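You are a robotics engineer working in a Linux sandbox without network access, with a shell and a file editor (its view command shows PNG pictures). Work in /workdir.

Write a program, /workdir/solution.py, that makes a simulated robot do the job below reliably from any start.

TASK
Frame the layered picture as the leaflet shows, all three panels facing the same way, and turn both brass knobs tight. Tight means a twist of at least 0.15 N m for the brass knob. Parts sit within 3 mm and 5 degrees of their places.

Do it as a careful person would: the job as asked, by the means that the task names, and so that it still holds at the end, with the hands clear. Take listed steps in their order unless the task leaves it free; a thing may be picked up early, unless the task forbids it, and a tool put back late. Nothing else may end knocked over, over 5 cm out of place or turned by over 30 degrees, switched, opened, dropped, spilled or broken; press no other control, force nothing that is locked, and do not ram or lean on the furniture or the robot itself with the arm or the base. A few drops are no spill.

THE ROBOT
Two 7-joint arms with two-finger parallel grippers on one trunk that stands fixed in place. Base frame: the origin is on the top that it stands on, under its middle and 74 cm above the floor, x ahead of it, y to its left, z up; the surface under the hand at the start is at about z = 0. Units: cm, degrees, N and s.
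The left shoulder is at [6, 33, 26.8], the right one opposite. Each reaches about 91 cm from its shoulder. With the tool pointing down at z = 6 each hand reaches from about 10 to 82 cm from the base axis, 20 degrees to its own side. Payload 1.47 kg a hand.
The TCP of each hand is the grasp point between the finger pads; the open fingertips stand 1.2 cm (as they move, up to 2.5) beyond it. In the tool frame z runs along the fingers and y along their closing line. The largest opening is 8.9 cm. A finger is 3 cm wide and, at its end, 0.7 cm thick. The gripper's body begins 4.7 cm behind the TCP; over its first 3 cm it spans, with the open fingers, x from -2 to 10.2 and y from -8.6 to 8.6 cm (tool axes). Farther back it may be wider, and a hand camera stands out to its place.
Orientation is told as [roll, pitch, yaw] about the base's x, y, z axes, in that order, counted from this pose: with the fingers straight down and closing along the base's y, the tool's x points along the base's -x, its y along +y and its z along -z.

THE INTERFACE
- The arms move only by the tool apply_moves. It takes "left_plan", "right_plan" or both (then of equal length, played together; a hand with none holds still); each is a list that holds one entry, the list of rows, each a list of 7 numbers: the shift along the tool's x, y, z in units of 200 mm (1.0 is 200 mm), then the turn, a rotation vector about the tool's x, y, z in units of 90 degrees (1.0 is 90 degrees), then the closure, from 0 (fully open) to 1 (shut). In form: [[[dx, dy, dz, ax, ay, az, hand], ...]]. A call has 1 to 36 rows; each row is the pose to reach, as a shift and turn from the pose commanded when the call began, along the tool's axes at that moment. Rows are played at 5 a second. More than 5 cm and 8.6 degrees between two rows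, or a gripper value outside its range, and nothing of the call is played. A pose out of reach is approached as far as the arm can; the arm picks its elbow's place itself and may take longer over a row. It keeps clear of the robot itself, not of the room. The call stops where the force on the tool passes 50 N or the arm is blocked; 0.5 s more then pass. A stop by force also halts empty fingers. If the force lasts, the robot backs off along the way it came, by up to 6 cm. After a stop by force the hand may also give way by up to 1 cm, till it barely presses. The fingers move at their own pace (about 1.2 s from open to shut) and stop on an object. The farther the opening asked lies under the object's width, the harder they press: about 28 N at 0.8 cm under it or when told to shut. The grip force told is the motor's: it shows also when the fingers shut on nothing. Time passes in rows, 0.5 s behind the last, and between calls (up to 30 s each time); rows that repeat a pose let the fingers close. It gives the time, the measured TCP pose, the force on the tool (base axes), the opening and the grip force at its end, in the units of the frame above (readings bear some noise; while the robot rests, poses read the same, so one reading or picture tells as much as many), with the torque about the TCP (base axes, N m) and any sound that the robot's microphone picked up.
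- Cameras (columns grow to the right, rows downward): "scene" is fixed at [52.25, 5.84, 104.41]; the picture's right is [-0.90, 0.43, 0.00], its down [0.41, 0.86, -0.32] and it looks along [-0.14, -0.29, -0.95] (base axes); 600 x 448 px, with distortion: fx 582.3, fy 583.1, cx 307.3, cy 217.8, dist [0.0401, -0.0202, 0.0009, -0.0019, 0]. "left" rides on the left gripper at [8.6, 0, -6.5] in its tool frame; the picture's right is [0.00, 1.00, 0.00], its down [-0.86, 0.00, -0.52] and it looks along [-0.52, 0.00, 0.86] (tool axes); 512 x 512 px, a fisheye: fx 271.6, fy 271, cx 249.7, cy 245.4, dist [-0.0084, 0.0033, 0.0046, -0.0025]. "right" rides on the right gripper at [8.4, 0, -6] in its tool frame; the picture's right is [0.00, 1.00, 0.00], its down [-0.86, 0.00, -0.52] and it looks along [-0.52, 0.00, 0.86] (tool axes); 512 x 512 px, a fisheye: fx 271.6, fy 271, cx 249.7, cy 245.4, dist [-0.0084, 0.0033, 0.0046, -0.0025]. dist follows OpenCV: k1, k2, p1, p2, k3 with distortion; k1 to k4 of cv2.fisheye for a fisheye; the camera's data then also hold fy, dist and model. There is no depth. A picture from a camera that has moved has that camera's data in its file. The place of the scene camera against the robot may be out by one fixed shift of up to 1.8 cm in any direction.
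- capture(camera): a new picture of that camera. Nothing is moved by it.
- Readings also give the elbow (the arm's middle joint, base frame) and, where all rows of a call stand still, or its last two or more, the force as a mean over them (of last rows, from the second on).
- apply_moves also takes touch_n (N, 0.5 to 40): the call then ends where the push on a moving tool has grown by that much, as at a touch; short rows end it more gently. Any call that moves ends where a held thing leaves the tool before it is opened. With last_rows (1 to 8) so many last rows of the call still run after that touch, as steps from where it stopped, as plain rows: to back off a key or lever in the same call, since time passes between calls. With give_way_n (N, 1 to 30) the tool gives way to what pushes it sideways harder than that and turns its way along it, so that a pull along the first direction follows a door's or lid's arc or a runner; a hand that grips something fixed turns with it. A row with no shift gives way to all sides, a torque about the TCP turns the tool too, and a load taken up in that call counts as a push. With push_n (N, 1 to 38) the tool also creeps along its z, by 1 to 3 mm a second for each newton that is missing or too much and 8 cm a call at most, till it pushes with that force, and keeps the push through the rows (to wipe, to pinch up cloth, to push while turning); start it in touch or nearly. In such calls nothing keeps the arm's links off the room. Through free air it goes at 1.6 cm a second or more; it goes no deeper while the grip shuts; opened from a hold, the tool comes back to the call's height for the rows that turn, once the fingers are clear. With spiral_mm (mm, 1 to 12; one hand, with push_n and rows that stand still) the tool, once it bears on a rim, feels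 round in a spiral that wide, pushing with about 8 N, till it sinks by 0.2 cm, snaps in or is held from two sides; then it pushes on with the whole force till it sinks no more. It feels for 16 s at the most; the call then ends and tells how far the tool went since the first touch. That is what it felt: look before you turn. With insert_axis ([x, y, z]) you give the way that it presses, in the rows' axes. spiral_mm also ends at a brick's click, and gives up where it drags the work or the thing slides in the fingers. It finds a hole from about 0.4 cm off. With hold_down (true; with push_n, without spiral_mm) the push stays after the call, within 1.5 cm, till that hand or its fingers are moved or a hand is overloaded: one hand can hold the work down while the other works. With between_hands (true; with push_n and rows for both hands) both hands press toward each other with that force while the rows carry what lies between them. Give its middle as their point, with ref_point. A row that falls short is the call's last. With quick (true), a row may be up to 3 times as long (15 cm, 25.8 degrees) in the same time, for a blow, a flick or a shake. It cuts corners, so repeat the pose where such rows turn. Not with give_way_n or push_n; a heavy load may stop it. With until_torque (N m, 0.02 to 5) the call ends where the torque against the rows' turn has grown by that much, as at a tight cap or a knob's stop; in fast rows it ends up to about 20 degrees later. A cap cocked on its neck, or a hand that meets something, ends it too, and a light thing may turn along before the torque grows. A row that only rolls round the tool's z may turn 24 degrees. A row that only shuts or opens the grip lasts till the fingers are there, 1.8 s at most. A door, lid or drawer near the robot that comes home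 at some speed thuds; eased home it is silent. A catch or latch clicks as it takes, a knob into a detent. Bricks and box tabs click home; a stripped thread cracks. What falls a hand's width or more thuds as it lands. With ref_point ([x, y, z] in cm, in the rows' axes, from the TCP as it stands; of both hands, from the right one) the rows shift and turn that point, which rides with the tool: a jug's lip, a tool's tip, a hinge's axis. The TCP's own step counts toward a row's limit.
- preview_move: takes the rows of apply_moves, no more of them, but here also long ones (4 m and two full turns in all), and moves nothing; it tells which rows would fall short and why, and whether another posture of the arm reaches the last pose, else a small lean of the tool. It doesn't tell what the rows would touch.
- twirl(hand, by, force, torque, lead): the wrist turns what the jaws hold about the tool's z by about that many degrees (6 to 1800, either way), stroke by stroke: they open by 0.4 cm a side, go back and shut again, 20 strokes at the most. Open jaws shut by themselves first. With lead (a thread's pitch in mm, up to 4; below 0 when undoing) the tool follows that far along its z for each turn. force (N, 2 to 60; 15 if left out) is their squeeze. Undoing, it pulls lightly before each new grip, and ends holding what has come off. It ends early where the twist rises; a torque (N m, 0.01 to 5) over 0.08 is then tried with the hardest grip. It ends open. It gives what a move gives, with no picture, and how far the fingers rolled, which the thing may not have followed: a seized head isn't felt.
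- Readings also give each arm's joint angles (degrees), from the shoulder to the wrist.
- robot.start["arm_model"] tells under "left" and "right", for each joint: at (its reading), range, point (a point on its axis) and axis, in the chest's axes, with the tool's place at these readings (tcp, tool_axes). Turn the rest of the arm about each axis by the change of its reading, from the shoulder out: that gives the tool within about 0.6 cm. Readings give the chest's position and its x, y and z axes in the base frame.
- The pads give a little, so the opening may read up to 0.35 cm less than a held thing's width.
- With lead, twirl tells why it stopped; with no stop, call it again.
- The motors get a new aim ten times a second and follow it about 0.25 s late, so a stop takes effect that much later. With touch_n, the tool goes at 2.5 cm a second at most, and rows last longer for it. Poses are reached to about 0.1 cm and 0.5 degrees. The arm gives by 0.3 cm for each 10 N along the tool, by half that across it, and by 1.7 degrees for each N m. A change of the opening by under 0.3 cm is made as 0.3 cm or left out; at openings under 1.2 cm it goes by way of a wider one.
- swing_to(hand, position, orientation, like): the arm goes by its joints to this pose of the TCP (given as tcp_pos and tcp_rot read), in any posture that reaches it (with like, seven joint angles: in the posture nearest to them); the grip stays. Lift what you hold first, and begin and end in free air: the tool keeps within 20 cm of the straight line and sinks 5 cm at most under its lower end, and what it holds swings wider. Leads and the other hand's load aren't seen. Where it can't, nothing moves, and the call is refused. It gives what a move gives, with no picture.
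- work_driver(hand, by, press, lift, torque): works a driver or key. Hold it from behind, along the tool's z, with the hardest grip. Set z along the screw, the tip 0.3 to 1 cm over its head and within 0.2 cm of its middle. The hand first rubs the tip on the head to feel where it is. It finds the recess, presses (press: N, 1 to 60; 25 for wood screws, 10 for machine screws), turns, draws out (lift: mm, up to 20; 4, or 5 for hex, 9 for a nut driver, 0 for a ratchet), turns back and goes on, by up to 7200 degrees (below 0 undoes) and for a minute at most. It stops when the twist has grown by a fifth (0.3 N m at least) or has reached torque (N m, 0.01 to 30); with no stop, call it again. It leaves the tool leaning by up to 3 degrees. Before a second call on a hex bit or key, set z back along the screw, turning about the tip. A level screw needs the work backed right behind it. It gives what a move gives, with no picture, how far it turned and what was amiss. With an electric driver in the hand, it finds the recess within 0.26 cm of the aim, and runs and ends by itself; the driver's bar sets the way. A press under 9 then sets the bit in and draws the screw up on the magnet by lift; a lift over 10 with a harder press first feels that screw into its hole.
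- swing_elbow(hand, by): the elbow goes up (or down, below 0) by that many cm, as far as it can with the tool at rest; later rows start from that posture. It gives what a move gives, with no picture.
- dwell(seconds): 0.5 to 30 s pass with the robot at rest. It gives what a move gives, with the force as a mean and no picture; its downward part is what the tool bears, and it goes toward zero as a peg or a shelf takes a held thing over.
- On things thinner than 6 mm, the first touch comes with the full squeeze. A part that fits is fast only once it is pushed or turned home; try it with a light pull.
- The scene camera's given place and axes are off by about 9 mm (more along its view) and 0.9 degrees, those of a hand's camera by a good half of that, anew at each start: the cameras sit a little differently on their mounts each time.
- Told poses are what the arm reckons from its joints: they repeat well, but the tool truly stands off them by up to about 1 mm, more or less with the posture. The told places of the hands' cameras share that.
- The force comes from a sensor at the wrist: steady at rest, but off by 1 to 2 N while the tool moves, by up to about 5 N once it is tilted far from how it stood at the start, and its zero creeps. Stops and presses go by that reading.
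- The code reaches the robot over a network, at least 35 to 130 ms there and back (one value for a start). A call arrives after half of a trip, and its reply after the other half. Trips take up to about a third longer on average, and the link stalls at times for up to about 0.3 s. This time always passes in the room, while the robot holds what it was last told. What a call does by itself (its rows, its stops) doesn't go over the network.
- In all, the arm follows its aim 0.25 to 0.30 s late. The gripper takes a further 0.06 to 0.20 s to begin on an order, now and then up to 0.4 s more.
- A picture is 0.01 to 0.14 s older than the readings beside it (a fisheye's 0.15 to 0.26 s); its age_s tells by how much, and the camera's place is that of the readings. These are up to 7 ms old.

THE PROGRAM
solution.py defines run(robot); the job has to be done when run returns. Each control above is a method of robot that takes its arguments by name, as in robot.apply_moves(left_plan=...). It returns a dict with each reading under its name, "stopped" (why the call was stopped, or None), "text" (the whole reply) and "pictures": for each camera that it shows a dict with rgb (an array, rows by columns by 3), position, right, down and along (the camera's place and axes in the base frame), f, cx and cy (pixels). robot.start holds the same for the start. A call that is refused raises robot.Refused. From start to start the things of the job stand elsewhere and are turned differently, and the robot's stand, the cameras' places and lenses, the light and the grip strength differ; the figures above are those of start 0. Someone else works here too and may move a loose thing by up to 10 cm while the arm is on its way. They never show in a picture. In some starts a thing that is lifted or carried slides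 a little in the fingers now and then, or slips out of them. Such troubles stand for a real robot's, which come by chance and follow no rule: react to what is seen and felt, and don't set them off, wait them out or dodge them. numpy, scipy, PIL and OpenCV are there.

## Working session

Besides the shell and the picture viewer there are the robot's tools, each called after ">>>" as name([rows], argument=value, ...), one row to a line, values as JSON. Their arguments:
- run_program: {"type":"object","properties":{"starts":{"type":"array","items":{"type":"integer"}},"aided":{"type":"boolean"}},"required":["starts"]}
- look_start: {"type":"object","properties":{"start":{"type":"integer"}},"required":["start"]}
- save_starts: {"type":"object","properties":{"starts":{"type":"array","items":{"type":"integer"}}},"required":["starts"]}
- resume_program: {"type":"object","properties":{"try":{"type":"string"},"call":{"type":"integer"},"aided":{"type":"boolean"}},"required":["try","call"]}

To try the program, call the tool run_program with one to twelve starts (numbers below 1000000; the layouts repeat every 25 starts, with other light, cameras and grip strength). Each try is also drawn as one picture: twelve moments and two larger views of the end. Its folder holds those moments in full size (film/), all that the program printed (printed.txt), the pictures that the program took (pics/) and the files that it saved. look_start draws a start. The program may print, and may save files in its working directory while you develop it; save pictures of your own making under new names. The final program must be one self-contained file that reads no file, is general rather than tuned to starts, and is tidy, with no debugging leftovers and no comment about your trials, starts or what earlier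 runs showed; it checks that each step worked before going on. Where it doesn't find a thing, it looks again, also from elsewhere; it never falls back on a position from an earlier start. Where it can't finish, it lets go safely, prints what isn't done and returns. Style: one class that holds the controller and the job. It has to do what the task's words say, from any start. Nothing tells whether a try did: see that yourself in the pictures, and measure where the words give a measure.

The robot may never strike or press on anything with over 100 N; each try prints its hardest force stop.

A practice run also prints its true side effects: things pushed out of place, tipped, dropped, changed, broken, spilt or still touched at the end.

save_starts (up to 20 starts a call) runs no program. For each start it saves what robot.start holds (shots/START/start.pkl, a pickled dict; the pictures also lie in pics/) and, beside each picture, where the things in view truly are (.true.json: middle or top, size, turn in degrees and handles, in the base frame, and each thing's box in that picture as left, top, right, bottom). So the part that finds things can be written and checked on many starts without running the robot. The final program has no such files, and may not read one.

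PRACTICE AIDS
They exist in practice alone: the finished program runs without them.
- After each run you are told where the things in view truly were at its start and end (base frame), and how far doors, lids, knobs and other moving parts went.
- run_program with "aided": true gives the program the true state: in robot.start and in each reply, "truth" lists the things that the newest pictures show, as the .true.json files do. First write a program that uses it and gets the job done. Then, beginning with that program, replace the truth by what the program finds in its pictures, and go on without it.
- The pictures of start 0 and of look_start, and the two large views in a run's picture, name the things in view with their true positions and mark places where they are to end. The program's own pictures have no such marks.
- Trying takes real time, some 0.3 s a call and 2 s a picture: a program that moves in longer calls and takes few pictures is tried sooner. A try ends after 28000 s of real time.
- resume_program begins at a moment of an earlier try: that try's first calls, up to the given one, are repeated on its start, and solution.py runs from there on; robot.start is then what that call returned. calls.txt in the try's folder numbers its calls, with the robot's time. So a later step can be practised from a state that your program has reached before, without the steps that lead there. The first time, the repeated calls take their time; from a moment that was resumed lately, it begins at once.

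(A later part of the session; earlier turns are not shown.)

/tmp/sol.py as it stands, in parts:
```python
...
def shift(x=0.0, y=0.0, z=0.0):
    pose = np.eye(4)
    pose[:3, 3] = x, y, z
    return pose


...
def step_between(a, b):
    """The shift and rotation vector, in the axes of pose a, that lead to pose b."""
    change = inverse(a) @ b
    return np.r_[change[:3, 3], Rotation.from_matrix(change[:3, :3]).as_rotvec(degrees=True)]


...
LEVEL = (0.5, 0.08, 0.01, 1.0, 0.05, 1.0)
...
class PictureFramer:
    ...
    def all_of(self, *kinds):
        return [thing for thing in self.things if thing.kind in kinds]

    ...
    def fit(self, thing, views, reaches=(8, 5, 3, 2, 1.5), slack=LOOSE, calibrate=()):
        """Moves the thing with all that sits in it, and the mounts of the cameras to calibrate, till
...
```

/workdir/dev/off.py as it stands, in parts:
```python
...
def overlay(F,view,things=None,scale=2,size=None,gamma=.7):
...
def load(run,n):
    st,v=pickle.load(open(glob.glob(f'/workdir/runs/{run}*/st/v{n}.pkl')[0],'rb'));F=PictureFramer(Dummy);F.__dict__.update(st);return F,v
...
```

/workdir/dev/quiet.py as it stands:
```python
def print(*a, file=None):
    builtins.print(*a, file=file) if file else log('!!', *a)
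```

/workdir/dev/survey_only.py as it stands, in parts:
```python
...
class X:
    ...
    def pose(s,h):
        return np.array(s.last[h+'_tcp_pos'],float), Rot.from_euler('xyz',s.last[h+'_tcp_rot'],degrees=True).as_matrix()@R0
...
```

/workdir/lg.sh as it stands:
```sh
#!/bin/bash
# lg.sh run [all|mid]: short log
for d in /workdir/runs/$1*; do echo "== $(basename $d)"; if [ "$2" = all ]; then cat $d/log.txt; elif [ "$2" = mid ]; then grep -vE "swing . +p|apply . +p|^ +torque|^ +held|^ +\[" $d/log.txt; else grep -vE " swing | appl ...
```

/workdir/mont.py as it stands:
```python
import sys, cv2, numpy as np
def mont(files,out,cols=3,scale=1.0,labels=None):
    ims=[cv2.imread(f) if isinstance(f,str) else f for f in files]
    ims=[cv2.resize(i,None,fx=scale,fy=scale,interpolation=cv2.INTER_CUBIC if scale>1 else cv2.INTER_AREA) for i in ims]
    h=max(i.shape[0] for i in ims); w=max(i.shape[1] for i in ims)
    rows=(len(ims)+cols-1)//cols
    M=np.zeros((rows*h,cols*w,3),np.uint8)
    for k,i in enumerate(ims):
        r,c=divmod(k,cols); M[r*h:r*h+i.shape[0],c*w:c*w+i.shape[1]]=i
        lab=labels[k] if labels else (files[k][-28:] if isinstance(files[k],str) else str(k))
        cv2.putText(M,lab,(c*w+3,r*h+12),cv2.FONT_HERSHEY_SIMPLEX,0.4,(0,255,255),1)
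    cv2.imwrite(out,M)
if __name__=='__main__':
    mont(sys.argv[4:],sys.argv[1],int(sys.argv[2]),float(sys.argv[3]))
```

>>> run_program(starts=[800,801,803,805,806,810,812,816,817,819,821,822], aided=true)

```text
start 800: the program ran to its end; ended at 865 s after 538 calls; force stops 0; side effects: none; picture: runs/039_start800/film.png
truly, at the start (base frame, cm): picture plinth middle [35.4, -14.7, 1.4], turned -124.0 degrees; frame post middle [15.5, 3.6, 9.4], turned 129.0 degrees; frame post middle [12.0, -13.9, 8.3], turned 135.0 degrees; frame rail middle [27.0, 7.3, 1.6], turned 125.0 degrees; meadow panel middle [59.0, -37.1, 3.7], turned 115.0 degrees; hills panel middle [63.8, -34.9, 5.4], turned 115.0 degrees; sky panel middle [54.3, -39.3, 7.2], turned 115.0 degrees; brass knob middle [14.0, 11.7, 2.0], turned 13.0 degrees; brass knob middle [8.8, 8.5, 2.0], turned 171.0 degrees; leaflet middle [36.6, -56.1, 13.3], turned 135.0 degrees; moulding board middle [23.6, 4.6, 1.3], turned 129.0 degrees; panel rack middle [59.0, -37.1, 1.2], turned 115.0 degrees
truly, at the end (base frame, cm): picture plinth middle [35.3, -14.7, 1.4], turned -124.0 degrees; frame post middle [30.0, -22.6, 9.6], turned -125.0 degrees; frame post middle [40.6, -6.8, 9.6], turned 56.0 degrees; frame rail middle [35.4, -14.6, 16.1], turned -123.0 degrees; meadow panel middle [36.5, -15.5, 5.5], turned 56.0 degrees; hills panel middle [35.3, -14.7, 7.2], turned 56.0 degrees; brass knob middle [40.7, -6.6, 18.1], turned 76.0 degrees; brass knob middle [29.9, -22.8, 18.1], turned -8.0 degrees; leaflet middle [36.6, -56.1, 13.3], turned 135.0 degrees
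The picture is framed and both knobs are tight.
done 8 calls 538 pics 75 real 1583 cpu 86

start 801: the program ran to its end; ended at 1028 s after 645 calls; force stops 0; side effects: none; picture: runs/039_start801/film.png
truly, at the start (base frame, cm): picture plinth middle [41.3, -22.2, 1.4], turned -94.0 degrees; frame post middle [-2.1, 10.2, 1.2], turned 140.0 degrees; frame post middle [19.5, -13.4, 1.5], turned 45.0 degrees; frame rail middle [34.5, -2.3, 1.6], turned -128.0 degrees; meadow panel middle [62.2, -38.8, 3.7], turned 146.0 degrees; hills panel middle [65.1, -34.5, 5.4], turned 146.0 degrees; sky panel middle [59.3, -43.1, 7.2], turned 146.0 degrees; brass knob middle [12.7, 9.3, 2.0], turned -149.0 degrees; brass knob middle [20.8, 3.5, 2.0], turned 40.0 degrees; leaflet middle [32.9, -60.6, 13.3], turned 149.0 degrees; moulding board middle [22.4, 2.3, 1.3], turned 132.0 degrees; panel rack middle [62.2, -38.8, 1.2], turned 146.0 degrees
truly, at the end (base frame, cm): picture plinth middle [41.3, -22.2, 1.4], turned -94.0 degrees; frame post middle [42.0, -12.7, 9.6], turned 85.0 degrees; frame post middle [40.6, -31.6, 9.6], turned -94.0 degrees; frame rail middle [41.3, -22.2, 16.1], turned 87.0 degrees; meadow panel middle [42.7, -22.3, 5.5], turned 86.0 degrees; hills panel middle [41.3, -22.2, 7.2], turned 86.0 degrees; sky panel middle [39.9, -22.1, 9.0], turned 86.0 degrees; brass knob middle [40.6, -31.8, 18.1], turned 122.0 degrees; brass knob middle [42.0, -12.5, 18.1], turned -37.0 degrees; leaflet middle [32.9, -60.6, 13.3], turned 149.0 degrees
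Trying again: the rail slipped out of the fingers.
Trying again: the knob has slid in the fingers.
The picture is framed and both knobs are tight.
done 8 calls 644 pics 88 real 1906 cpu 104

start 803: the program ran to its end; ended at 923 s after 564 calls; force stops 0; side effects: none; picture: runs/039_start803/film.png
truly, at the start (base frame, cm): picture plinth middle [25.6, -35.8, 1.4], turned 66.0 degrees; frame post middle [59.0, -64.0, 1.7], turned 121.0 degrees; frame post middle [57.1, -44.3, 8.3], turned -67.0 degrees; frame rail middle [41.6, -58.8, 1.6], turned -59.0 degrees; meadow panel middle [13.1, -16.7, 3.7], turned -35.0 degrees; hills panel middle [10.1, -20.9, 5.4], turned -35.0 degrees; sky panel middle [16.1, -12.4, 7.2], turned -35.0 degrees; brass knob middle [49.1, -53.0, 2.0], turned 128.0 degrees; brass knob middle [44.5, -45.6, 2.0], turned 110.0 degrees; leaflet middle [36.1, -5.0, 13.3], turned -43.0 degrees; moulding board middle [48.0, -54.9, 1.3], turned -59.0 degrees; panel rack middle [13.1, -16.7, 1.2], turned -35.0 degrees
truly, at the end (base frame, cm): picture plinth middle [25.6, -35.8, 1.4], turned 66.0 degrees; frame post middle [21.8, -44.5, 9.6], turned -115.0 degrees; frame post middle [29.5, -27.1, 9.6], turned 66.0 degrees; frame rail middle [25.7, -35.9, 16.1], turned -114.0 degrees; meadow panel middle [26.9, -36.3, 5.5], turned 66.0 degrees; hills panel middle [25.7, -35.8, 7.2], turned 66.0 degrees; sky panel middle [24.4, -35.2, 9.0], turned 66.0 degrees; brass knob middle [29.6, -26.9, 18.1], turned -13.0 degrees; brass knob middle [21.8, -44.6, 18.1], turned 128.0 degrees
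The picture is framed and both knobs are tight.
done 8 calls 562 pics 69 real 1703 cpu 116

start 805: the program ran to its end; ended at 987 s after 563 calls; force stops 0; side effects: none; picture: runs/039_start805/film.png
truly, at the start (base frame, cm): picture plinth middle [34.1, -39.9, 1.4], turned -147.0 degrees; frame post middle [61.2, -73.3, 1.8], turned 153.0 degrees; frame post middle [63.7, -53.1, 8.3], turned -55.0 degrees; frame rail middle [44.4, -68.6, 1.6], turned -29.0 degrees; meadow panel middle [18.3, -22.3, 3.7], turned -53.0 degrees; hills panel middle [14.1, -25.4, 5.4], turned -53.0 degrees; sky panel middle [22.5, -19.1, 7.2], turned -53.0 degrees; brass knob middle [71.8, -67.3, 2.0], turned -174.0 degrees; brass knob middle [56.0, -63.1, 2.0], turned 77.0 degrees; leaflet middle [47.1, -7.8, 13.3], turned -38.0 degrees; moulding board middle [57.6, -66.3, 1.3], turned -47.0 degrees; panel rack middle [18.3, -22.3, 1.2], turned -53.0 degrees
truly, at the end (base frame, cm): picture plinth middle [34.1, -39.9, 1.4], turned -147.0 degrees; frame post middle [26.1, -45.1, 9.6], turned -148.0 degrees; frame post middle [42.0, -34.8, 9.6], turned 32.0 degrees; frame rail middle [34.1, -40.0, 16.1], turned 33.0 degrees; meadow panel middle [34.8, -41.1, 5.5], turned 33.0 degrees; hills panel middle [34.1, -39.9, 7.2], turned 33.0 degrees; sky panel middle [33.3, -38.7, 9.0], turned 33.0 degrees; brass knob middle [42.2, -34.6, 18.1], turned -84.0 degrees; brass knob middle [26.0, -45.2, 18.1], turned -120.0 degrees
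The picture is framed and both knobs are tight.
done 8 calls 560 pics 73 real 1921 cpu 177

start 806: the program ran to its end; ended at 1061 s after 626 calls; force stops 0; side effects: none; picture: runs/039_start806/film.png
truly, at the start (base frame, cm): picture plinth middle [38.6, -16.2, 1.4], turned 50.0 degrees; frame post middle [16.5, 5.4, 9.1], turned 16.0 degrees; frame post middle [7.8, -15.0, 1.0], turned -107.0 degrees; frame rail middle [29.3, 6.2, 1.6], turned -38.0 degrees; meadow panel middle [58.6, -40.0, 3.7], turned 136.0 degrees; hills panel middle [62.2, -36.3, 5.4], turned 136.0 degrees; sky panel middle [55.0, -43.7, 7.2], turned 136.0 degrees; brass knob middle [9.6, 8.1, 2.0], turned -30.0 degrees; brass knob middle [33.6, -6.6, 1.2], turned 16.0 degrees; leaflet middle [35.1, -53.0, 13.3], turned 133.0 degrees; moulding board middle [21.7, 2.8, 1.3], turned 137.0 degrees; panel rack middle [58.6, -40.0, 1.2], turned 136.0 degrees
truly, at the end (base frame, cm): picture plinth middle [38.6, -16.2, 1.4], turned 50.0 degrees; frame post middle [32.5, -23.4, 9.6], turned -131.0 degrees; frame post middle [44.8, -8.9, 9.6], turned 49.0 degrees; frame rail middle [38.6, -16.3, 16.1], turned 50.0 degrees; meadow panel middle [39.7, -17.1, 5.5], turned 50.0 degrees; hills panel middle [38.7, -16.2, 7.2], turned 50.0 degrees; sky panel middle [37.6, -15.3, 9.0], turned 50.0 degrees; brass knob middle [44.9, -8.8, 18.1], turned -97.0 degrees; brass knob middle [32.4, -23.6, 18.1], turned 95.0 degrees; leaflet middle [35.1, -53.0, 13.3], turned 133.0 degrees
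The picture is framed and both knobs are tight.
done 8 calls 624 pics 87 real 1927 cpu 189

start 810: the program ran to its end; ended at 934 s after 590 calls; force stops 0; side effects: none; picture: runs/039_start810/film.png
truly, at the start (base frame, cm): picture plinth middle [33.6, -41.5, 1.4], turned 28.0 degrees; frame post middle [64.8, -73.5, 9.1], turned 4.0 degrees; frame post middle [61.2, -51.2, 1.5], turned -144.0 degrees; frame rail middle [48.8, -69.8, 1.6], turned -60.0 degrees; meadow panel middle [20.6, -24.7, 3.7], turned -50.0 degrees; hills panel middle [16.6, -28.0, 5.4], turned -50.0 degrees; sky panel middle [24.6, -21.4, 7.2], turned -50.0 degrees; brass knob middle [60.8, -76.1, 2.0], turned -75.0 degrees; brass knob middle [54.8, -61.1, 2.0], turned -145.0 degrees; leaflet middle [40.6, -8.1, 13.3], turned -48.0 degrees; moulding board middle [55.3, -66.0, 1.3], turned -60.0 degrees; panel rack middle [20.6, -24.7, 1.2], turned -50.0 degrees
truly, at the end (base frame, cm): picture plinth middle [33.6, -41.5, 1.4], turned 28.0 degrees; frame post middle [41.9, -37.0, 9.6], turned 28.0 degrees; frame post middle [25.3, -46.0, 9.6], turned -152.0 degrees; frame rail middle [33.6, -41.5, 16.1], turned -151.0 degrees; meadow panel middle [34.3, -42.7, 5.5], turned 28.0 degrees; hills panel middle [33.6, -41.5, 7.2], turned 29.0 degrees; sky panel middle [32.9, -40.2, 9.0], turned 29.0 degrees; brass knob middle [25.1, -46.1, 18.1], turned -66.0 degrees; brass knob middle [42.1, -36.9, 18.1], turned 103.0 degrees
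Trying again: the knob was not grasped.
The picture is framed and both knobs are tight.
done 8 calls 586 pics 86 real 1849 cpu 135

start 812: the program ran to its end; ended at 983 s after 615 calls; force stops 0; side effects: none; picture: runs/039_start812/film.png
truly, at the start (base frame, cm): picture plinth middle [38.6, -42.5, 1.4], turned 129.0 degrees; frame post middle [73.0, -64.7, 1.8], turned -135.0 degrees; frame post middle [63.0, -51.8, 8.3], turned 61.0 degrees; frame rail middle [50.8, -74.9, 1.5], turned 114.0 degrees; meadow panel middle [15.7, -22.4, 3.7], turned -46.0 degrees; hills panel middle [12.0, -26.0, 5.4], turned -46.0 degrees; sky panel middle [19.5, -18.8, 7.2], turned -46.0 degrees; brass knob middle [68.0, -69.2, 2.0], turned -11.0 degrees; brass knob middle [56.7, -67.0, 2.0], turned 52.0 degrees; leaflet middle [46.4, -8.9, 13.3], turned -48.0 degrees; moulding board middle [57.3, -65.1, 1.3], turned -45.0 degrees; panel rack middle [15.7, -22.4, 1.2], turned -46.0 degrees
truly, at the end (base frame, cm): picture plinth middle [38.6, -42.5, 1.4], turned 129.0 degrees; frame post middle [32.5, -35.2, 9.6], turned 129.0 degrees; frame post middle [44.6, -49.8, 9.6], turned -51.0 degrees; frame rail middle [38.6, -42.6, 16.1], turned -50.0 degrees; meadow panel middle [37.5, -43.4, 5.5], turned -50.0 degrees; hills panel middle [38.6, -42.5, 7.2], turned -50.0 degrees; sky panel middle [39.7, -41.6, 9.0], turned -50.0 degrees; brass knob middle [32.4, -35.1, 18.1], turned 99.0 degrees; brass knob middle [44.7, -50.0, 18.1], turned 38.0 degrees
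Trying again: the post is no longer where it was.
Trying again: the post is no longer where it was.
Trying again: the hills has slid in the fingers.
The picture is framed and both knobs are tight.
done 8 calls 607 pics 86 real 1800 cpu 136

start 816: the program ran to its end; ended at 966 s after 594 calls; force stops 0; side effects: none; picture: runs/039_start816/film.png
truly, at the start (base frame, cm): picture plinth middle [35.5, -43.2, 1.4], turned 75.0 degrees; frame post middle [72.2, -68.1, 9.1], turned 8.0 degrees; frame post middle [65.2, -53.2, 8.3], turned 136.0 degrees; frame rail middle [45.3, -67.8, 1.6], turned 159.0 degrees; meadow panel middle [17.1, -23.3, 3.7], turned -41.0 degrees; hills panel middle [13.7, -27.3, 5.4], turned -41.0 degrees; sky panel middle [20.5, -19.4, 7.2], turned -41.0 degrees; brass knob middle [72.7, -75.3, 1.2], turned 106.0 degrees; brass knob middle [55.2, -62.8, 2.0], turned -146.0 degrees; leaflet middle [46.4, -7.9, 13.3], turned -41.0 degrees; moulding board middle [56.3, -65.8, 1.3], turned -50.0 degrees; panel rack middle [17.1, -23.3, 1.2], turned -41.0 degrees
truly, at the end (base frame, cm): picture plinth middle [35.5, -43.2, 1.4], turned 75.0 degrees; frame post middle [37.9, -34.0, 9.6], turned 75.0 degrees; frame post middle [33.1, -52.4, 9.6], turned -105.0 degrees; frame rail middle [35.5, -43.3, 16.1], turned -104.0 degrees; hills panel middle [35.5, -43.2, 7.2], turned 75.0 degrees; sky panel middle [34.2, -42.8, 9.0], turned 75.0 degrees; brass knob middle [33.1, -52.6, 18.1], turned 155.0 degrees; brass knob middle [38.0, -33.8, 18.1], turned 145.0 degrees
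The picture is framed and both knobs are tight.
done 8 calls 588 pics 81 real 1808 cpu 130

start 817: the program ran to its end; ended at 1415 s after 897 calls; force stops 0; side effects: none; picture: runs/039_start817/film.png
truly, at the start (base frame, cm): picture plinth middle [37.9, -42.1, 1.4], turned 136.0 degrees; frame post middle [69.4, -70.0, 1.8], turned 109.0 degrees; frame post middle [63.8, -51.3, 8.3], turned 16.0 degrees; frame rail middle [53.0, -77.1, 1.6], turned -9.0 degrees; meadow panel middle [18.1, -23.2, 3.7], turned -37.0 degrees; hills panel middle [14.9, -27.4, 5.4], turned -37.0 degrees; sky panel middle [21.2, -19.1, 7.2], turned -37.0 degrees; brass knob middle [46.5, -62.7, 2.0], turned -52.0 degrees; brass knob middle [49.6, -57.1, 2.0], turned 134.0 degrees; leaflet middle [47.7, -7.4, 13.3], turned -26.0 degrees; moulding board middle [57.3, -65.1, 1.3], turned -45.0 degrees; panel rack middle [18.1, -23.2, 1.2], turned -37.0 degrees
truly, at the end (base frame, cm): picture plinth middle [37.9, -42.1, 1.4], turned 136.0 degrees; frame post middle [31.0, -35.5, 9.6], turned 136.0 degrees; frame post middle [44.9, -48.6, 9.6], turned -44.0 degrees; frame rail middle [37.9, -42.2, 16.1], turned -43.0 degrees; hills panel middle [37.9, -42.1, 7.2], turned 136.0 degrees; sky panel middle [37.0, -43.1, 9.0], turned 137.0 degrees; brass knob middle [30.9, -35.4, 18.1], turned 1.0 degrees; brass knob middle [45.0, -48.8, 18.1], turned 65.0 degrees
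Trying again: the post is no longer where it was.
Trying again: the post does not go into its place.
Trying again: the post does not go into its place.
Trying again: the post does not go into its place.
The picture is framed and both knobs are tight.
done 8 calls 892 pics 90 real 2439 cpu 140

start 819: the program ran to its end; ended at 2357 s after 1405 calls; force stops 0; side effects: pic knob1 on the floor; picture: runs/039_start819/film.png
truly, at the start (base frame, cm): picture plinth middle [41.3, -48.1, 1.4], turned 31.0 degrees; frame post middle [69.4, -66.6, 1.8], turned 157.0 degrees; frame post middle [68.3, -43.5, 1.0], turned 32.0 degrees; frame rail middle [51.2, -70.5, 1.6], turned -42.0 degrees; meadow panel middle [16.4, -20.8, 3.7], turned -52.0 degrees; hills panel middle [12.3, -24.1, 5.4], turned -52.0 degrees; sky panel middle [20.5, -17.6, 7.2], turned -52.0 degrees; brass knob middle [61.0, -67.4, 2.0], turned -116.0 degrees; brass knob middle [67.1, -75.2, 1.2], turned -131.0 degrees; leaflet middle [48.6, -7.8, 13.3], turned -45.0 degrees; moulding board middle [56.2, -64.9, 1.3], turned -42.0 degrees; panel rack middle [16.4, -20.8, 1.2], turned -52.0 degrees
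truly, at the end (base frame, cm): picture plinth middle [41.3, -49.9, 1.4], turned 25.0 degrees; frame post middle [32.7, -54.0, 9.6], turned -155.0 degrees; frame post middle [49.8, -45.9, 9.6], turned 25.0 degrees; frame rail middle [41.3, -49.9, 16.1], turned 26.0 degrees; meadow panel middle [40.7, -48.7, 5.5], turned -155.0 degrees; sky panel middle [41.9, -51.2, 9.0], turned -155.0 degrees; brass knob middle [50.0, -45.8, 18.1], turned 86.0 degrees; brass knob middle [-12.6, -22.3, -72.8], turned 161.0 degrees
Trying again: the post slipped out of the fingers.
Trying again: the right arm was stopped: stopped (right hand): the held thing left the tool; the commanded pose is now the measured one.
Trying again: the hills has slid in the fingers.
Trying again: the hills slipped out of the fingers.
Trying again: the right arm was stopped: stopped (right hand): the held thing left the tool; the commanded pose is now the measured one.
Trying again: the knob was not grasped.
Trying again: the knob slipped out of the fingers.
Trying again: the knob slipped out of the fingers.
Trying again: the knob slipped out of the fingers.
Trying again: the plinth was not found.
Trying again: the knob slipped out of the fingers.
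Trying again: the plinth was not found.
Trying again: the knob slipped out of the fingers.
Trying again: the knob slipped out of the fingers.
Stopping: the knob could not be brought to its place. Not in place yet: knob.
done 7 calls 1398 pics 294 real 4280 cpu 428

start 821: the program ran to its end; ended at 1003 s after 614 calls; force stops 0; side effects: none; picture: runs/039_start821/film.png
truly, at the start (base frame, cm): picture plinth middle [37.6, -23.7, 1.4], turned 144.0 degrees; frame post middle [16.4, 18.5, 1.5], turned -38.0 degrees; frame post middle [15.4, -16.7, 8.3], turned -73.0 degrees; frame rail middle [27.1, 9.3, 1.6], turned 142.0 degrees; meadow panel middle [62.3, -41.6, 3.7], turned 120.0 degrees; hills panel middle [66.8, -39.0, 5.4], turned 120.0 degrees; sky panel middle [57.8, -44.2, 7.2], turned 120.0 degrees; brass knob middle [6.6, 15.3, 1.2], turned -128.0 degrees; brass knob middle [25.2, 0.0, 2.0], turned 23.0 degrees; leaflet middle [40.2, -56.8, 13.3], turned 133.0 degrees; moulding board middle [22.4, 3.4, 1.3], turned 142.0 degrees; panel rack middle [62.3, -41.6, 1.2], turned 120.0 degrees
truly, at the end (base frame, cm): picture plinth middle [37.6, -23.7, 1.4], turned 144.0 degrees; frame post middle [45.3, -29.3, 9.6], turned -37.0 degrees; frame post middle [29.9, -18.1, 9.6], turned 144.0 degrees; frame rail middle [37.6, -23.8, 16.1], turned 144.0 degrees; meadow panel middle [36.7, -24.8, 5.5], turned -36.0 degrees; hills panel middle [37.6, -23.7, 7.2], turned -36.0 degrees; sky panel middle [38.4, -22.6, 9.0], turned -36.0 degrees; brass knob middle [29.7, -18.0, 18.1], turned -74.0 degrees; brass knob middle [45.4, -29.4, 18.1], turned -36.0 degrees; leaflet middle [40.2, -56.8, 13.3], turned 133.0 degrees
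The picture is framed and both knobs are tight.
done 8 calls 612 pics 84 real 1891 cpu 132

start 822: the program ran to its end; ended at 1361 s after 829 calls; force stops 0; side effects: none; picture: runs/039_start822/film.png
truly, at the start (base frame, cm): picture plinth middle [34.6, -41.0, 1.4], turned -21.0 degrees; frame post middle [66.2, -71.4, 1.8], turned 159.0 degrees; frame post middle [62.4, -48.1, 8.3], turned -179.0 degrees; frame rail middle [57.3, -77.3, 1.6], turned -38.0 degrees; meadow panel middle [16.9, -20.9, 3.7], turned -54.0 degrees; hills panel middle [12.7, -24.0, 5.4], turned -54.0 degrees; sky panel middle [21.1, -17.8, 7.2], turned -54.0 degrees; brass knob middle [73.5, -65.9, 2.0], turned 51.0 degrees; brass knob middle [52.3, -57.8, 2.0], turned 172.0 degrees; leaflet middle [39.6, -7.8, 13.3], turned -40.0 degrees; panel rack middle [16.9, -20.9, 1.2], turned -54.0 degrees
truly, at the end (base frame, cm): picture plinth middle [34.6, -41.1, 1.4], turned -21.0 degrees; frame post middle [25.8, -37.6, 9.6], turned 159.0 degrees; frame post middle [43.5, -44.5, 9.6], turned -21.0 degrees; frame rail middle [57.3, -77.3, 1.6], turned -38.0 degrees; meadow panel middle [34.1, -42.3, 5.5], turned -21.0 degrees; hills panel middle [34.6, -41.1, 7.2], turned -21.0 degrees; sky panel middle [17.6, -23.7, 2.6], turned 125.0 degrees; brass knob middle [73.5, -65.9, 2.0], turned 51.0 degrees; brass knob middle [52.3, -57.8, 2.0], turned 172.0 degrees
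Trying again: the sky has slid in the fingers.
Trying again: the sky missed its grooves.
Trying again: the sky missed its grooves.
Trying again: the sky missed its grooves.
Trying again: the sky missed its grooves.
Trying again: the sky missed its grooves.
Trying again: the sky has slid in the fingers.
Trying again: the sky does not go into its place.
Trying again: the sky has slid in the fingers.
Trying again: the sky does not go into its place.
Trying again: the sky has slid in the fingers.
Trying again: the sky does not go into its place.
Trying again: the sky has slid in the fingers.
Trying again: the sky does not go into its place.
Stopping: the sky could not be brought to its place. Not in place yet: sky, rail, knob, knob.
done 4 calls 826 pics 88 real 2397 cpu 133
```

```bash
cd /workdir; ./lg.sh 039_start822 | sed -n '1,4p;/INSTALL meadow/,$p' | cut -c1-150 | head -70
```

```text
== 039_start822
survey leaflet[.42 -.14 -.02] plinth[.04 -.04 0] rack sky[.04 -.01 0] hills[.07 -.05 -.02] meadow[.02 .03 -.25] board rail[-.04 -.1 .06] post[-.04 -.0
#29 INSTALL post t33
 calibrated right [7.76 -.17 -6.23] err[-.01 -.09 0] tilt .0/0
#171 INSTALL meadow t287
 #178 examine meadow m0.71 lead0.0 [16.87 -20.95 3.45] err[-.03 -.05 -.25] tilt .2/0
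 #178 pick meadow right cost6.5 lean12 [-2. -29. 9. 163. -158. -47. -136.] grasp [3.25 0 5.6] [-.17 0 -.98]
 #185 ref rack m0.66 seen260 [.02 -.05 .04 0 0 .1] err[-.01 -.03 .03] tilt .0/0
 #190 put meadow final=True cost1.9 lean10 [-37. -21. 15. 131. 5. 80 -3.]
 #198 ref meadow m0.49 seen50 [.15 .01 0 .08 -.01 .18] err[.03 -.03 .25] tilt .0/4
 #198 ref plinth m0.80 seen92 [-.03 -.08 0 -.01 0 -.05] err[.02 -.01 0] tilt .0/0
 #201 ref plinth m0.80 seen101 [0 .04 0 -.01 0 .05] err[.01 -.05 0] tilt .0/0
 #215 examine meadow m0.81 lead0.0 [34.09 -42.27 5.3] err[-.01 .03 -.2] tilt .4/0
#215 INSTALL hills t368
 #223 examine hills m0.64 lead0.8 [12.74 -24.08 5.41] err[.04 -.08 .01] tilt .6/0
 #223 pick hills right cost3.4 lean21 [83. -55. 0 167. -9. 87. -42.] grasp [-3.5 0 9.45] [.34 0 -.94]
 #226 ref rack m0.61 seen253 [-.01 .04 -.02 0 .01 -.07] err[-.1 .01 .02] tilt .0/0
 #231 put hills final=True cost3.4 lean20 [26. -34. -20 134. 157. -62. 36.]
 #240 ref hills m0.61 seen47 [.09 .02 .01 -.18 .04 .32] err[.16 -.08 -.04] tilt .1/0
 #240 ref plinth m0.74 seen147 [.01 .07 0 0 0 -.14] err[.01 -.04 .02] tilt .0/0
 #243 ref plinth m0.70 seen147 [.05 .02 0 .01 0 -.08] err[-.05 -.04 .01] tilt .0/0
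 #258 examine hills m0.75 lead0.0 [34.49 -41.04 7.19] err[-.01 -.04 -.01] tilt .7/0
#258 INSTALL sky t468
 #264 examine sky m0.60 lead0.0 [21.39 -17.65 7.2] err[.09 .05 0] tilt 3.0/3
 #264 pick sky right cost1.2 lean10 [20 -56. 10 164. 19. 75. 74.] grasp [1. 0 12.14] [-.17 0 -.98]
 #267 ref rack m0.77 seen154 [.06 .01 -.01 -.01 -.01 .03] err[-.05 .02 0] tilt .1/0
 #272 put sky final=True cost0.3 lean10 [-7. -25. -6. 124. -1. 91. 9.]
 #275 ref sky m0.58 seen29 [2.14 0 0 .11 .01 .12] err[1.83 -.75 .52] tilt .4/1
!! Trying again: the sky has slid in the fingers.
 #275 level_out
 #280 ref sky m0.63 seen29 [0 0 0 -.01 0 -.02] err[1.95 -.74 .03] tilt .0/0
 #281 put sky final=True cost0.4 lean10 [-11. -29. -2. 126. 0 92. 9.]
 #284 ref plinth m0.60 seen154 [-.07 -.04 0 0 0 .02] err[.01 -.04 .03] tilt .0/0
 #287 ref plinth m0.60 seen186 [-.04 0 0 0 0 -.05] err[.05 -.06 .03] tilt .0/0
!! Trying again: the sky missed its grooves.
 #291 level_out
 #297 ref sky m0.70 seen28 [1.39 0 0 -.03 0 0] err[3.23 -1.24 .03] tilt .0/0
 #298 put sky final=True cost0.6 lean10 [-11. -31. -2. 128. 1. 93. 9.]
 #301 ref sky m0.59 seen28 [0 0 0 .01 0 .05] err[3.22 -1.18 .09] tilt .1/0
 #301 ref plinth m0.58 seen147 [0 -.05 0 0 0 .02] err[.07 -.02 .03] tilt .0/0
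 #304 ref plinth m0.58 seen184 [.02 .01 0 -.01 0 -.01] err[.05 -.02 .03] tilt .0/0
!! Trying again: the sky missed its grooves.
 #308 level_out
 #314 ref sky m0.64 seen31 [0 -.01 0 .02 0 -.04] err[3.15 -1.19 .04] tilt .2/0
 #315 put sky final=True cost0.6 lean10 [-11. -31. -1. 128. 1. 93. 9.]
 #318 ref plinth m0.59 seen150 [-.02 .01 0 0 0 -.02] err[.06 -.03 .03] tilt .0/0
 #321 ref plinth m0.58 seen185 [.01 -.02 0 -.01 0 -.05] err[.06 -.01 .03] tilt .0/0
!! Trying again: the sky missed its grooves.
 #325 level_out
 #331 ref sky m0.64 seen31 [0 0 0 0 0 -.02] err[3.11 -1.12 .02] tilt .0/0
 #332 put sky final=True cost0.6 lean10 [-12. -31. -1. 128. 1. 93. 9.]
 #335 ref sky m0.56 seen31 [.01 0 0 0 0 .03] err[3.06 -1.22 -.01] tilt .0/0
 #335 ref plinth m0.59 seen153 [-.01 .02 0 0 0 .13] err[.06 -.03 .03] tilt .0/0
 #338 ref plinth m0.59 seen183 [.02 -.01 0 0 0 -.06] err[.04 -.02 .03] tilt .0/0
!! Trying again: the sky missed its grooves.
 #342 level_out
 #348 ref sky m0.64 seen31 [0 0 0 .01 0 .05] err[3.02 -1.09 .03] tilt .0/1
 #349 put sky final=True cost0.6 lean10 [-12. -31. -1. 128. 1. 93. 8.]
 #352 ref plinth m0.60 seen150 [-.03 0 0 0 0 .06] err[.07 -.03 .03] tilt .0/0
 #355 ref plinth m0.62 seen174 [.02 .03 0 0 0 -.04] err[.04 -.05 .03] tilt .0/0
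!! Trying again: the sky missed its grooves.
 #359 level_out
 #365 ref sky m0.64 seen31 [0 -.01 0 .05 0 .03] err[3.01 -1.04 .03] tilt .1/1
 #366 put sky final=False cost1.3 lean10 [49. -55. 1. 164. -10 73. -74.]
 #371 ref sky False m0.30 seen56 [0 .04 0 .18 0 -.33] err[-1.95 2.47 .01] tilt .2/1
!! Trying again: the sky has slid in the fingers.
 #371 level_out
 #378 ref sky m0.63 seen31 [0 -.01 0 .05 0 .32] err[2.9 -1.04 .03] tilt .0/1
 #379 put sky final=False cost1.3 lean10 [49. -55. 1. 164. -9. 73. -74.]
 #384 ref rack m0.70 seen129 [-.08 .04 -.01 0 0 .06] err[-.04 -.06 -.01] tilt .1/0
```

```bash
cd /workdir && cat > t8.py <<'E'
exec(open('/workdir/dev/off.py').read())
ims=[]
for n,dx in ((275,0),(280,-2.1),(297,-2.1)):
    F,v=load('039_start822',n); p=F.all_of('sky')[0]; b=p.pose@shift(dx); row=[]
    for x in np.arange(-1.5,3.6,.5):
        p.pose=b@shift(x); f=F.fit(p,[v],(8,5,3,2,1.5),LEVEL); row.append(f'{step_between(b,f.pose)[0]:.2f}:{f.match:.2f}/{f.evidence:.1f}/{f.seen:.0f}')
    print(n,*row)
    p.pose=b; ims.append(overlay(F,v,[p],1.3)[:, 130:530])
cv2.imwrite('v/a.png',np.hstack(ims))
E
python3 t8.py
```

```text
275 -1.09:0.28/-3.7/53 -0.69:0.30/-2.4/50 -0.24:0.33/-0.7/48 0.08:0.47/6.2/48 0.54:0.37/1.1/45 1.07:0.41/2.5/38 2.14:0.58/7.3/29 2.16:0.59/7.4/29 2.18:0.59/7.5/29 2.20:0.58/7.2/29 3.50:0.49/4.4/29
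280 -0.84:0.34/-0.1/49 -0.37:0.43/4.3/48 -0.12:0.56/10.4/46 0.06:0.77/20.6/47 0.36:0.48/6.5/45 0.76:0.56/8.3/36 1.46:0.50/6.0/36 2.02:0.64/9.1/29 2.46:0.64/9.6/31 3.00:0.62/8.8/30 3.54:0.65/9.1/28
297 -0.84:0.35/0.2/49 -0.39:0.42/3.8/49 -0.02:0.51/8.0/46 0.08:0.79/21.5/47 0.39:0.49/7.0/45 0.99:0.57/8.7/36 1.49:0.51/6.4/36 2.04:0.66/9.6/29 2.48:0.65/10.0/31 3.04:0.65/9.9/31 3.58:0.65/9.2/28
```

View /workdir/v/a.png

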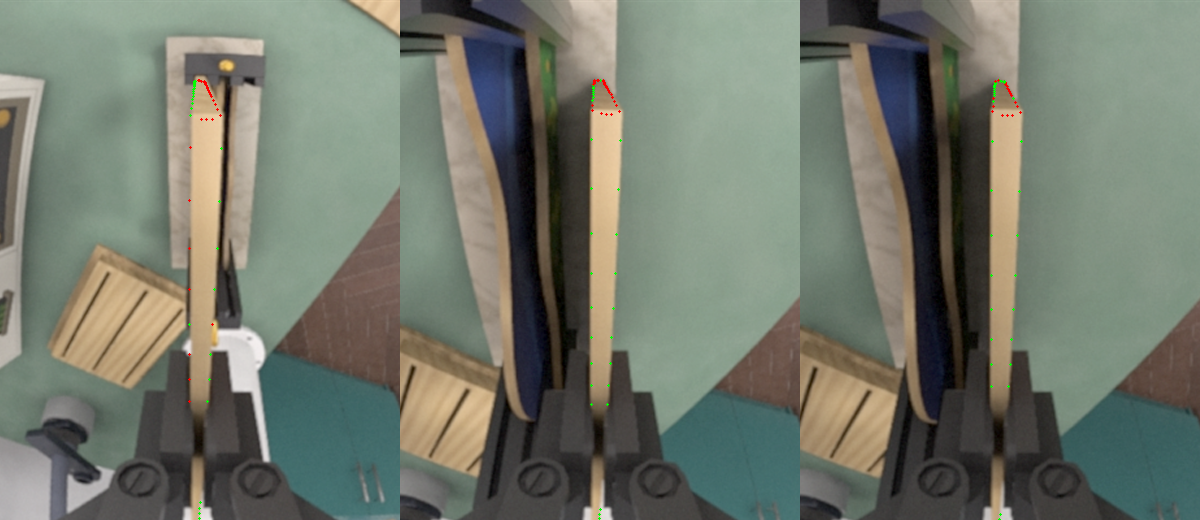

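```bash
cd /workdir && ./lg.sh 039_start817 | sed -n '1,/INSTALL meadow/p' | cut -c1-150 | head -60
```

```text
== 039_start817
survey leaflet[-.54 -.06 -.02] plinth[.05 .05 0] rack[-.02 .02 0] sky[.03 .08 0] hills[.11 -.02 -.02] meadow[-.05 .02 -.25] board rail[.02 .01 .04] po
#29 INSTALL post t36
 calibrated right [9.02 -.32 -6.22] err[.05 .03 0] tilt .0/0
 #55 examine post m0.73 lead28.0 [69.45 -69.95 1.8] err[.05 .05 0] tilt 89.8/90
 #55 pick post right cost7.8 lean8 [-30 54. -2. 59. 3. 60 80] grasp [2.53 0 7.] [-1. 0 0]
 #59 ref post m0.58 seen72 [0 0 -.03 .07 0 0] err[.07 .07 0] tilt 89.8/90
 #64 put post final=False cost2.8 lean0 [3. 16. -7. 120 3. 45. -95.]
 #69 ref post m0.46 seen68 [.05 .04 -.06 -.01 -.51 -2.01] err[-.07 -.05 0] tilt 90.4/90
 #79 examine post m0.64 lead13.8 [55.97 -35.87 1.04] err[-.13 .03 .04] tilt 90.0/90
 #79 pick post right cost1.8 lean30 [20 20 -9. 118. -35. 52. 126.] grasp [2.27 0 7.19] [-.87 0 -.5]
 #84 ref post m0.80 seen75 [0 .08 .01 -.15 0 0] err[-.03 .04 .04] tilt 90.0/90
 #89 put post final=True cost0.9 lean60 [-13. 15. -12. 121. 18. 104. 11.]
 #94 ref post m0.78 seen62 [.04 .03 0 -.2 -.1 .11] err[.05 .06 -.01] tilt .3/0
 #94 ref plinth m0.94 seen58 [.03 -.08 -.01 0 0 -.14] err[.09 .11 -.01] tilt .0/0
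 #97 ref post m0.83 seen62 [.01 0 .01 -.05 -.02 .14] err[-.01 .04 .1] tilt .3/0
 #97 ref plinth m0.92 seen58 [.06 .04 .01 0 -.01 -.05] err[.02 .13 0] tilt .0/0
 #116 examine post m0.79 lead24.3 [31.06 -35.49 9.62] err[.06 .01 .02] tilt .1/0
#116 INSTALL post t201
 #128 examine post m0.48 lead18.1 [63.77 -51.55 8.49] err[-.03 -.25 .19] tilt 3.3/0
 #128 pick post right cost0.2 lean15 [-15. 44. -1. 57. -4. 92. -33.] grasp [-.01 0 11.3] [.26 0 -.97]
 #132 ref post False m0.21 seen62 [-.01 -.01 0 0 0 -.04] err[-.02 -.24 .19] tilt 3.3/0
!! Trying again: the post is no longer where it was.
 #141 examine post m0.62 lead8.0 [63.78 -51.3 8.38] err[-.02 0 .08] tilt .1/0
 #141 pick post right cost0.2 lean15 [-15. 42. 1. 61. -8. 90 151.] grasp [.41 0 11.3] [-.26 0 -.97]
 #145 ref post m0.76 seen43 [.02 0 0 0 0 .06] err[0 .01 .08] tilt .1/0
 #150 put post final=True cost0.2 lean15 [-23. -18. 4. 144. -8. 40 29.]
 #153 ref post m0.61 seen46 [.01 0 -.01 .02 .02 0] err[.07 .06 .05] tilt .1/0
 #153 ref plinth m0.86 seen61 [.02 .05 0 0 0 -.03] err[.01 .04 0] tilt .0/0
 #156 ref post m0.52 seen46 [.01 0 0 -.01 -.07 .03] err[.03 0 .12] tilt .1/0
 #156 ref plinth m0.80 seen69 [.01 0 0 0 0 .03] err[.01 .05 0] tilt .0/0
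!! Trying again: the post does not go into its place.
 #243 put post final=True cost0.2 lean15 [-22. -18. 3. 144. -8. 40 29.]
 #246 ref post m0.50 seen44 [.49 -.01 .02 -.05 -2.97 .1] err[0 .03 .06] tilt 3.2/3
 #246 ref plinth m0.86 seen63 [0 .03 0 0 0 .01] err[-.02 .02 0] tilt .0/0
 #249 ref post m0.49 seen44 [-.01 0 0 .01 .1 -.01] err[.03 .07 .07] tilt .2/0
 #249 ref plinth m0.81 seen65 [-.01 -.03 0 0 0 .03] err[.01 .04 0] tilt .0/0
!! Trying again: the post does not go into its place.
 #338 put post final=True cost0.2 lean18 [-9. -19. -10 146. -17. 38. 37.]
 #341 ref post m0.54 seen45 [.59 0 .06 -.03 -3.63 -.01] err[.02 .04 .05] tilt 3.5/3
 #341 ref plinth m0.80 seen71 [0 .01 0 0 0 .01] err[0 .03 0] tilt .0/0
 #344 ref post m0.50 seen44 [.02 .01 -.01 .06 -.05 .02] err[-.05 -.01 .01] tilt .4/0
 #344 ref plinth m0.80 seen67 [.01 .01 0 0 0 -.11] err[-.01 .03 0] tilt .0/0
!! Trying again: the post does not go into its place.
 #442 put post final=False cost10.2 lean22 [6. 25. -2. 90 -13. 83. 143.]
 #445 ref post m0.60 seen46 [.38 .01 .02 .09 -2.28 -.09] err[-.03 .07 .1] tilt 2.0/2
 #455 examine post m0.87 lead24.5 [56.09 -36.41 8.26] err[-.01 -.01 -.04] tilt .1/0
 #455 pick post right cost0.2 lean15 [6. 17. -6. 101. -9. 73. -41.] grasp [-.01 0 11.3] [.26 0 -.97]
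 #459 ref post m0.80 seen61 [.03 -.03 .01 0 0 .02] err[-.05 -.01 -.03] tilt .1/0
 #464 put post final=True cost0.2 lean15 [-24. 3. -1. 116. 5. 75. 17.]
 #467 ref post m0.82 seen56 [-.06 0 .08 -.09 .24 -.03] err[-.02 .1 .04] tilt .4/0
 #467 ref plinth m0.87 seen55 [-.01 -.05 0 0 0 .02] err[.03 .06 0] tilt .0/0
 #470 ref post m0.81 seen56 [-.01 0 .01 .06 -.01 .01] err[-.04 .13 .11] tilt .3/0
 #470 ref plinth m0.83 seen62 [.02 .01 0 0 0 .08] err[.01 .06 0] tilt .0/0
 #484 examine post m0.87 lead21.3 [44.84 -48.56 9.62] err[.04 .04 .02] tilt .1/0
#484 INSTALL meadow t717
```

```bash
cd /workdir && ./lg.sh 039_start819 | sed -n '/INSTALL knob/,$p' | cut -c1-140 | head -100
```

```text
#421 INSTALL knob t755
 #428 examine knob m0.68 lead0.0 [61.05 -67.47 2.04] err[.05 -.07 .04] tilt .0/0
 #428 pick knob right cost0.6 lean0 [-33. 42. 1. 77. -1. 61. -96.] grasp [0 0 1.6] [0 0 -1.]
 #432 ref knob m0.78 seen14 [.01 -.01 0 0 0 0] err[.06 -.06 .04] tilt .0/0
!! Trying again: the knob was not grasped.
 #443 examine knob False m0.01 lead0.0 [61.06 -67.46 2.04] err[9.06 -1.26 .04] tilt .0/0
 #449 find_again knob 2 [52.11 -66.27 1.83] err[.11 -.07 -.17] tilt 2.5/0
 #455 examine knob m0.71 lead0.0 [52.14 -66.26 2.03] err[.14 -.06 .03] tilt .0/0
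 #455 pick knob right cost0.7 lean0 [-37. 27. 1. 103. -1. 51. 80] grasp [0 0 1.6] [0 0 -1.]
 #458 ref knob m0.72 seen14 [0 -.03 0 0 0 0] err[.17 -.07 .04] tilt .0/0
 #463 put knob final=True cost0.8 lean0 [-2. -5. -11. 118. -1. 67. -74.]
!! Trying again: the knob slipped out of the fingers.
 #472 find_again knob 2 [52.76 -63.59 1.9] err[.16 .01 -.1] tilt 3.9/0
 #478 examine knob m0.77 lead0.0 [52.74 -63.58 1.99] err[.14 .02 -.01] tilt .0/0
 #478 pick knob right cost0.7 lean0 [-32. 25. -2. 105. 1. 50 112.] grasp [0 0 1.6] [0 0 -1.]
 #483 ref knob m0.66 seen14 [-.01 0 0 0 0 0] err[.14 .02 -.01] tilt .0/0
 #488 put knob final=True cost0.8 lean0 [-2. -5. -11. 118. -1. 67. -74.]
 #492 ref knob m0.59 seen11 [.01 .02 0 0 0 0] err[.11 -.04 -.01] tilt .1/0
 #492 ref plinth m0.61 seen120 [0 -.03 0 -.01 0 .08] err[.19 -.05 .02] tilt .1/0
 #495 ref knob m0.57 seen11 [.03 .02 0 .01 0 0] err[.11 -.05 -.02] tilt .1/0
 #495 ref plinth m0.61 seen133 [-.01 0 0 0 0 -.03] err[.19 -.06 .02] tilt .1/0
 #603 examine knob m0.57 lead0.0 [49.7 -43.1 18.01] err[.1 0 -.09] tilt .0/0
#603 INSTALL knob t1027
 #615 examine knob m0.76 lead0.9 [67.1 -75.26 1.35] err[0 -.06 .15] tilt 92.4/90
 #615 pick knob right cost1.0 lean13 [-33. 50 -2. 68. 0 49. 8.] grasp [1.79 0 -.57] [-.97 0 .26]
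 #618 ref knob m0.65 seen14 [0 .01 -.02 .02 0 0] err[-.02 -.05 .15] tilt 92.4/90
 #623 put knob final=False cost1.0 lean0 [-5. 21. 1. 113. 0 47. 56.]
 #626 ref knob m0.67 seen11 [0 -.03 -.01 0 0 0] err[.02 .06 .15] tilt 105.1/103
 #642 examine knob m0.79 lead0.9 [58.99 -36.91 1.23] err[.09 .09 .03] tilt 98.2/100
 #642 pick knob right cost1.4 lean8 [-15. 26. 8. 104. 3. 56. 48.] grasp [2.1 0 .3] [-1. 0 0]
 #645 ref knob m0.69 seen14 [0 -.01 -.01 0 0 0] err[.1 .1 .03] tilt 98.2/100
 #650 put knob final=False cost2.7 lean60 [-47. 52. 22. 84. 34. 82. -134.]
 #654 ref knob m0.77 seen11 [.25 0 .07 -.06 0 0] err[.09 -.18 .06] tilt 30.0/33
 #670 examine knob m0.75 lead0.0 [59.12 -38.06 1.16] err[.12 -.06 -.04] tilt .0/0
 #670 pick knob right cost0.8 lean0 [-6. 21. 0 112. 0 46. -96.] grasp [0 0 1.6] [0 0 -1.]
 #673 ref knob m0.79 seen14 [-.02 0 0 0 0 0] err[.11 -.08 -.04] tilt .0/0
 #678 put knob final=True cost0.9 lean0 [-36. -27. 0 138. 0 69. -8.]
 #682 ref knob m0.64 seen11 [.02 -.01 0 0 0 0] err[.03 .03 0] tilt .1/0
 #682 ref plinth False m0.03 seen148 [0 .02 0 0 0 0] err[.21 1.71 .02] tilt .1/0
 #690 examine plinth False m0.14 lead0.0 [41.51 -48.19 1.42] err[.21 1.71 .02] tilt .1/0
 #696 find_again plinth 2 False [41.51 -48.19 1.42] err[.21 1.71 .02] tilt .1/0
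 #702 find_again plinth 4 False [41.51 -48.19 1.42] err[.21 1.71 .02] tilt .1/0
 #741 find_again plinth 13 False [41.51 -48.19 1.42] err[.21 1.71 .02] tilt .1/0
 #752 find_again plinth 16 False [41.51 -48.19 1.42] err[.21 1.71 .02] tilt .1/0
!! Trying again: the knob slipped out of the fingers.
 #764 find_again knob 2 [17.41 1.83 1.02] err[-.19 -.07 -.18] tilt 87.3/90
 #777 examine knob m0.73 lead0.9 [17.54 1.99 1.27] err[-.06 .09 .07] tilt 91.2/90
 #777 pick knob right cost1.0 lean1 [61. -6. 10 147. 3. 40 54.] grasp [2.1 0 .3] [-1. 0 0]
 #781 ref knob m0.75 seen14 [0 0 0 0 0 0] err[-.07 .09 .07] tilt 91.2/90
 #786 put knob final=False cost2.7 lean60 [-47. 52. 22. 84. 34. 82. -134.]
 #792 ref knob m0.81 seen11 [.25 -.02 .2 .01 0 .02] err[.11 -.2 .34] tilt 29.8/33
 #808 examine knob m0.81 lead0.0 [59.01 -37.76 1.23] err[.11 -.06 .03] tilt .0/0
 #808 pick knob right cost0.7 lean0 [-5. 21. -1. 112. 0 46. 24.] grasp [0 0 1.6] [0 0 -1.]
 #811 ref knob m0.78 seen14 [.01 .05 0 0 0 0] err[.07 -.03 .03] tilt .0/0
 #816 put knob final=True cost0.9 lean0 [-36. -27. 0 138. 0 69. -8.]
 #820 ref knob m0.69 seen11 [.01 .03 0 0 0 0] err[.06 -.02 .02] tilt .3/0
 #820 ref plinth False m0.03 seen148 [.05 .01 0 0 0 0] err[.24 1.75 .01] tilt .1/0
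 #828 examine plinth False m0.13 lead0.0 [41.54 -48.15 1.41] err[.24 1.75 .01] tilt .1/0
 #834 find_again plinth 2 False [41.54 -48.15 1.41] err[.24 1.75 .01] tilt .1/0
 #840 find_again plinth 4 False [41.54 -48.15 1.41] err[.24 1.75 .01] tilt .1/0
 #872 find_again plinth 13 False [41.54 -48.15 1.41] err[.24 1.75 .01] tilt .1/0
 #883 find_again plinth 16 False [41.54 -48.15 1.41] err[.24 1.75 .01] tilt .1/0
 #895 find_again plinth 19 False [41.54 -48.15 1.41] err[.24 1.75 .01] tilt .1/0
!! Trying again: the knob slipped out of the fingers.
 #912 find_again knob 2 [42.34 -70.93 1.14] err[.04 -.13 -.06] tilt 91.5/90
 #926 examine knob m0.73 lead4.8 [42.42 -70.91 1.3] err[.12 -.11 .1] tilt 90.0/90
 #926 pick knob right cost1.8 lean15 [-43. 11. -5. 132. 17. 24. 140] grasp [1.82 0 .82] [-.97 0 -.26]
 #930 ref knob m0.79 seen14 [0 -.02 0 0 0 0] err[.11 -.13 .1] tilt 90.0/90
 #935 put knob final=False cost2.3 lean45 [-25. 60 8. 54. 21. 101. -141.]
 #939 ref knob m0.72 seen11 [.17 .05 .3 .09 0 -.03] err[.12 -.07 .26] tilt 30.2/30
 #953 examine knob m0.72 lead0.0 [59.47 -37.73 1.13] err[.07 -.03 -.07] tilt .0/0
 #953 pick knob right cost0.8 lean0 [-6. 22. 1. 111. -1. 47. -96.] grasp [0 0 1.6] [0 0 -1.]
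 #957 ref knob m0.74 seen14 [0 -.03 0 0 0 0] err[.1 -.05 -.07] tilt .0/0
 #962 put knob final=True cost0.9 lean0 [-36. -27. 0 138. 0 69. -8.]
 #966 ref knob m0.60 seen11 [.02 .02 0 0 0 0] err[.03 -.01 -.12] tilt .2/0
 #966 ref plinth False m0.03 seen147 [.05 .02 0 0 0 .03] err[.28 1.79 .01] tilt .1/0
 #974 examine plinth False m0.13 lead0.0 [41.58 -48.11 1.41] err[.28 1.79 .01] tilt .1/0
 #980 find_again plinth 2 False [41.58 -48.11 1.41] err[.28 1.79 .01] tilt .1/0
 #986 find_again plinth 4 False [41.58 -48.11 1.41] err[.28 1.79 .01] tilt .1/0
 #1018 find_again plinth 13 False [41.58 -48.11 1.41] err[.28 1.79 .01] tilt .1/0
 #1029 find_again plinth 16 False [41.58 -48.11 1.41] err[.28 1.79 .01] tilt .1/0
 #1041 find_again plinth 19 False [41.58 -48.11 1.41] err[.28 1.79 .01] tilt .1/0
 #1053 find_again plinth 22 False [41.58 -48.11 1.41] err[.28 1.79 .01] tilt .1/0
!! Trying again: the plinth was not found.
 #1053 put knob final=False cost0.5 lean0 [-5. 21. 0 113. 0 46. 56.]
 #1058 ref knob m0.50 seen11 [-.44 .02 0 .02 0 -.02] err[.22 -.21 .31] tilt .1/2
 #1068 examine knob m0.79 lead0.0 [58.94 -36.8 1.26] err[.14 0 .06] tilt .0/0
 #1068 pick knob right cost0.6 lean0 [-6. 21. 2. 113. -1. 46. -64.] grasp [0 0 1.6] [0 0 -1.]
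 #1071 ref knob m0.79 seen14 [.05 0 0 0 0 0] err[.16 .05 .06] tilt .0/0
!! Trying again: the knob slipped out of the fingers.
 #1083 find_again knob 2 [59.41 -37.01 1.19] err[.11 -.01 -.01] tilt 2.7/0
 #1090 examine knob m0.70 lead0.0 [59.35 -37.02 1.15] err[.05 -.02 -.05] tilt .0/0
 #1090 pick knob right cost0.8 lean0 [-5. 22. 1. 112. 0 47. 112.] grasp [0 0 1.6] [0 0 -1.]
 #1094 ref knob m0.74 seen14 [.12 .02 0 0 0 .02] err[.08 .1 -.05] tilt .0/0
 #1099 put knob final=True cost0.9 lean0 [-36. -27. 0 138. 0 69. -8.]
 #1103 ref knob m0.59 seen11 [0 0 0 0 0 0] err[-.05 .02 -.11] tilt .1/0
 #1103 ref plinth False m0.05 seen147 [.06 .04 0 0 0 .14] err[.31 1.85 .01] tilt .1/0
 #1111 examine plinth False m0.14 lead0.0 [41.61 -48.05 1.41] err[.31 1.85 .01] tilt .1/0
 #1117 find_again plinth 2 False [41.61 -48.05 1.41] err[.31 1.85 .01] tilt .1/0
 #1123 find_again plinth 4 False [41.61 -48.05 1.41] err[.31 1.85 .01] tilt .1/0
```

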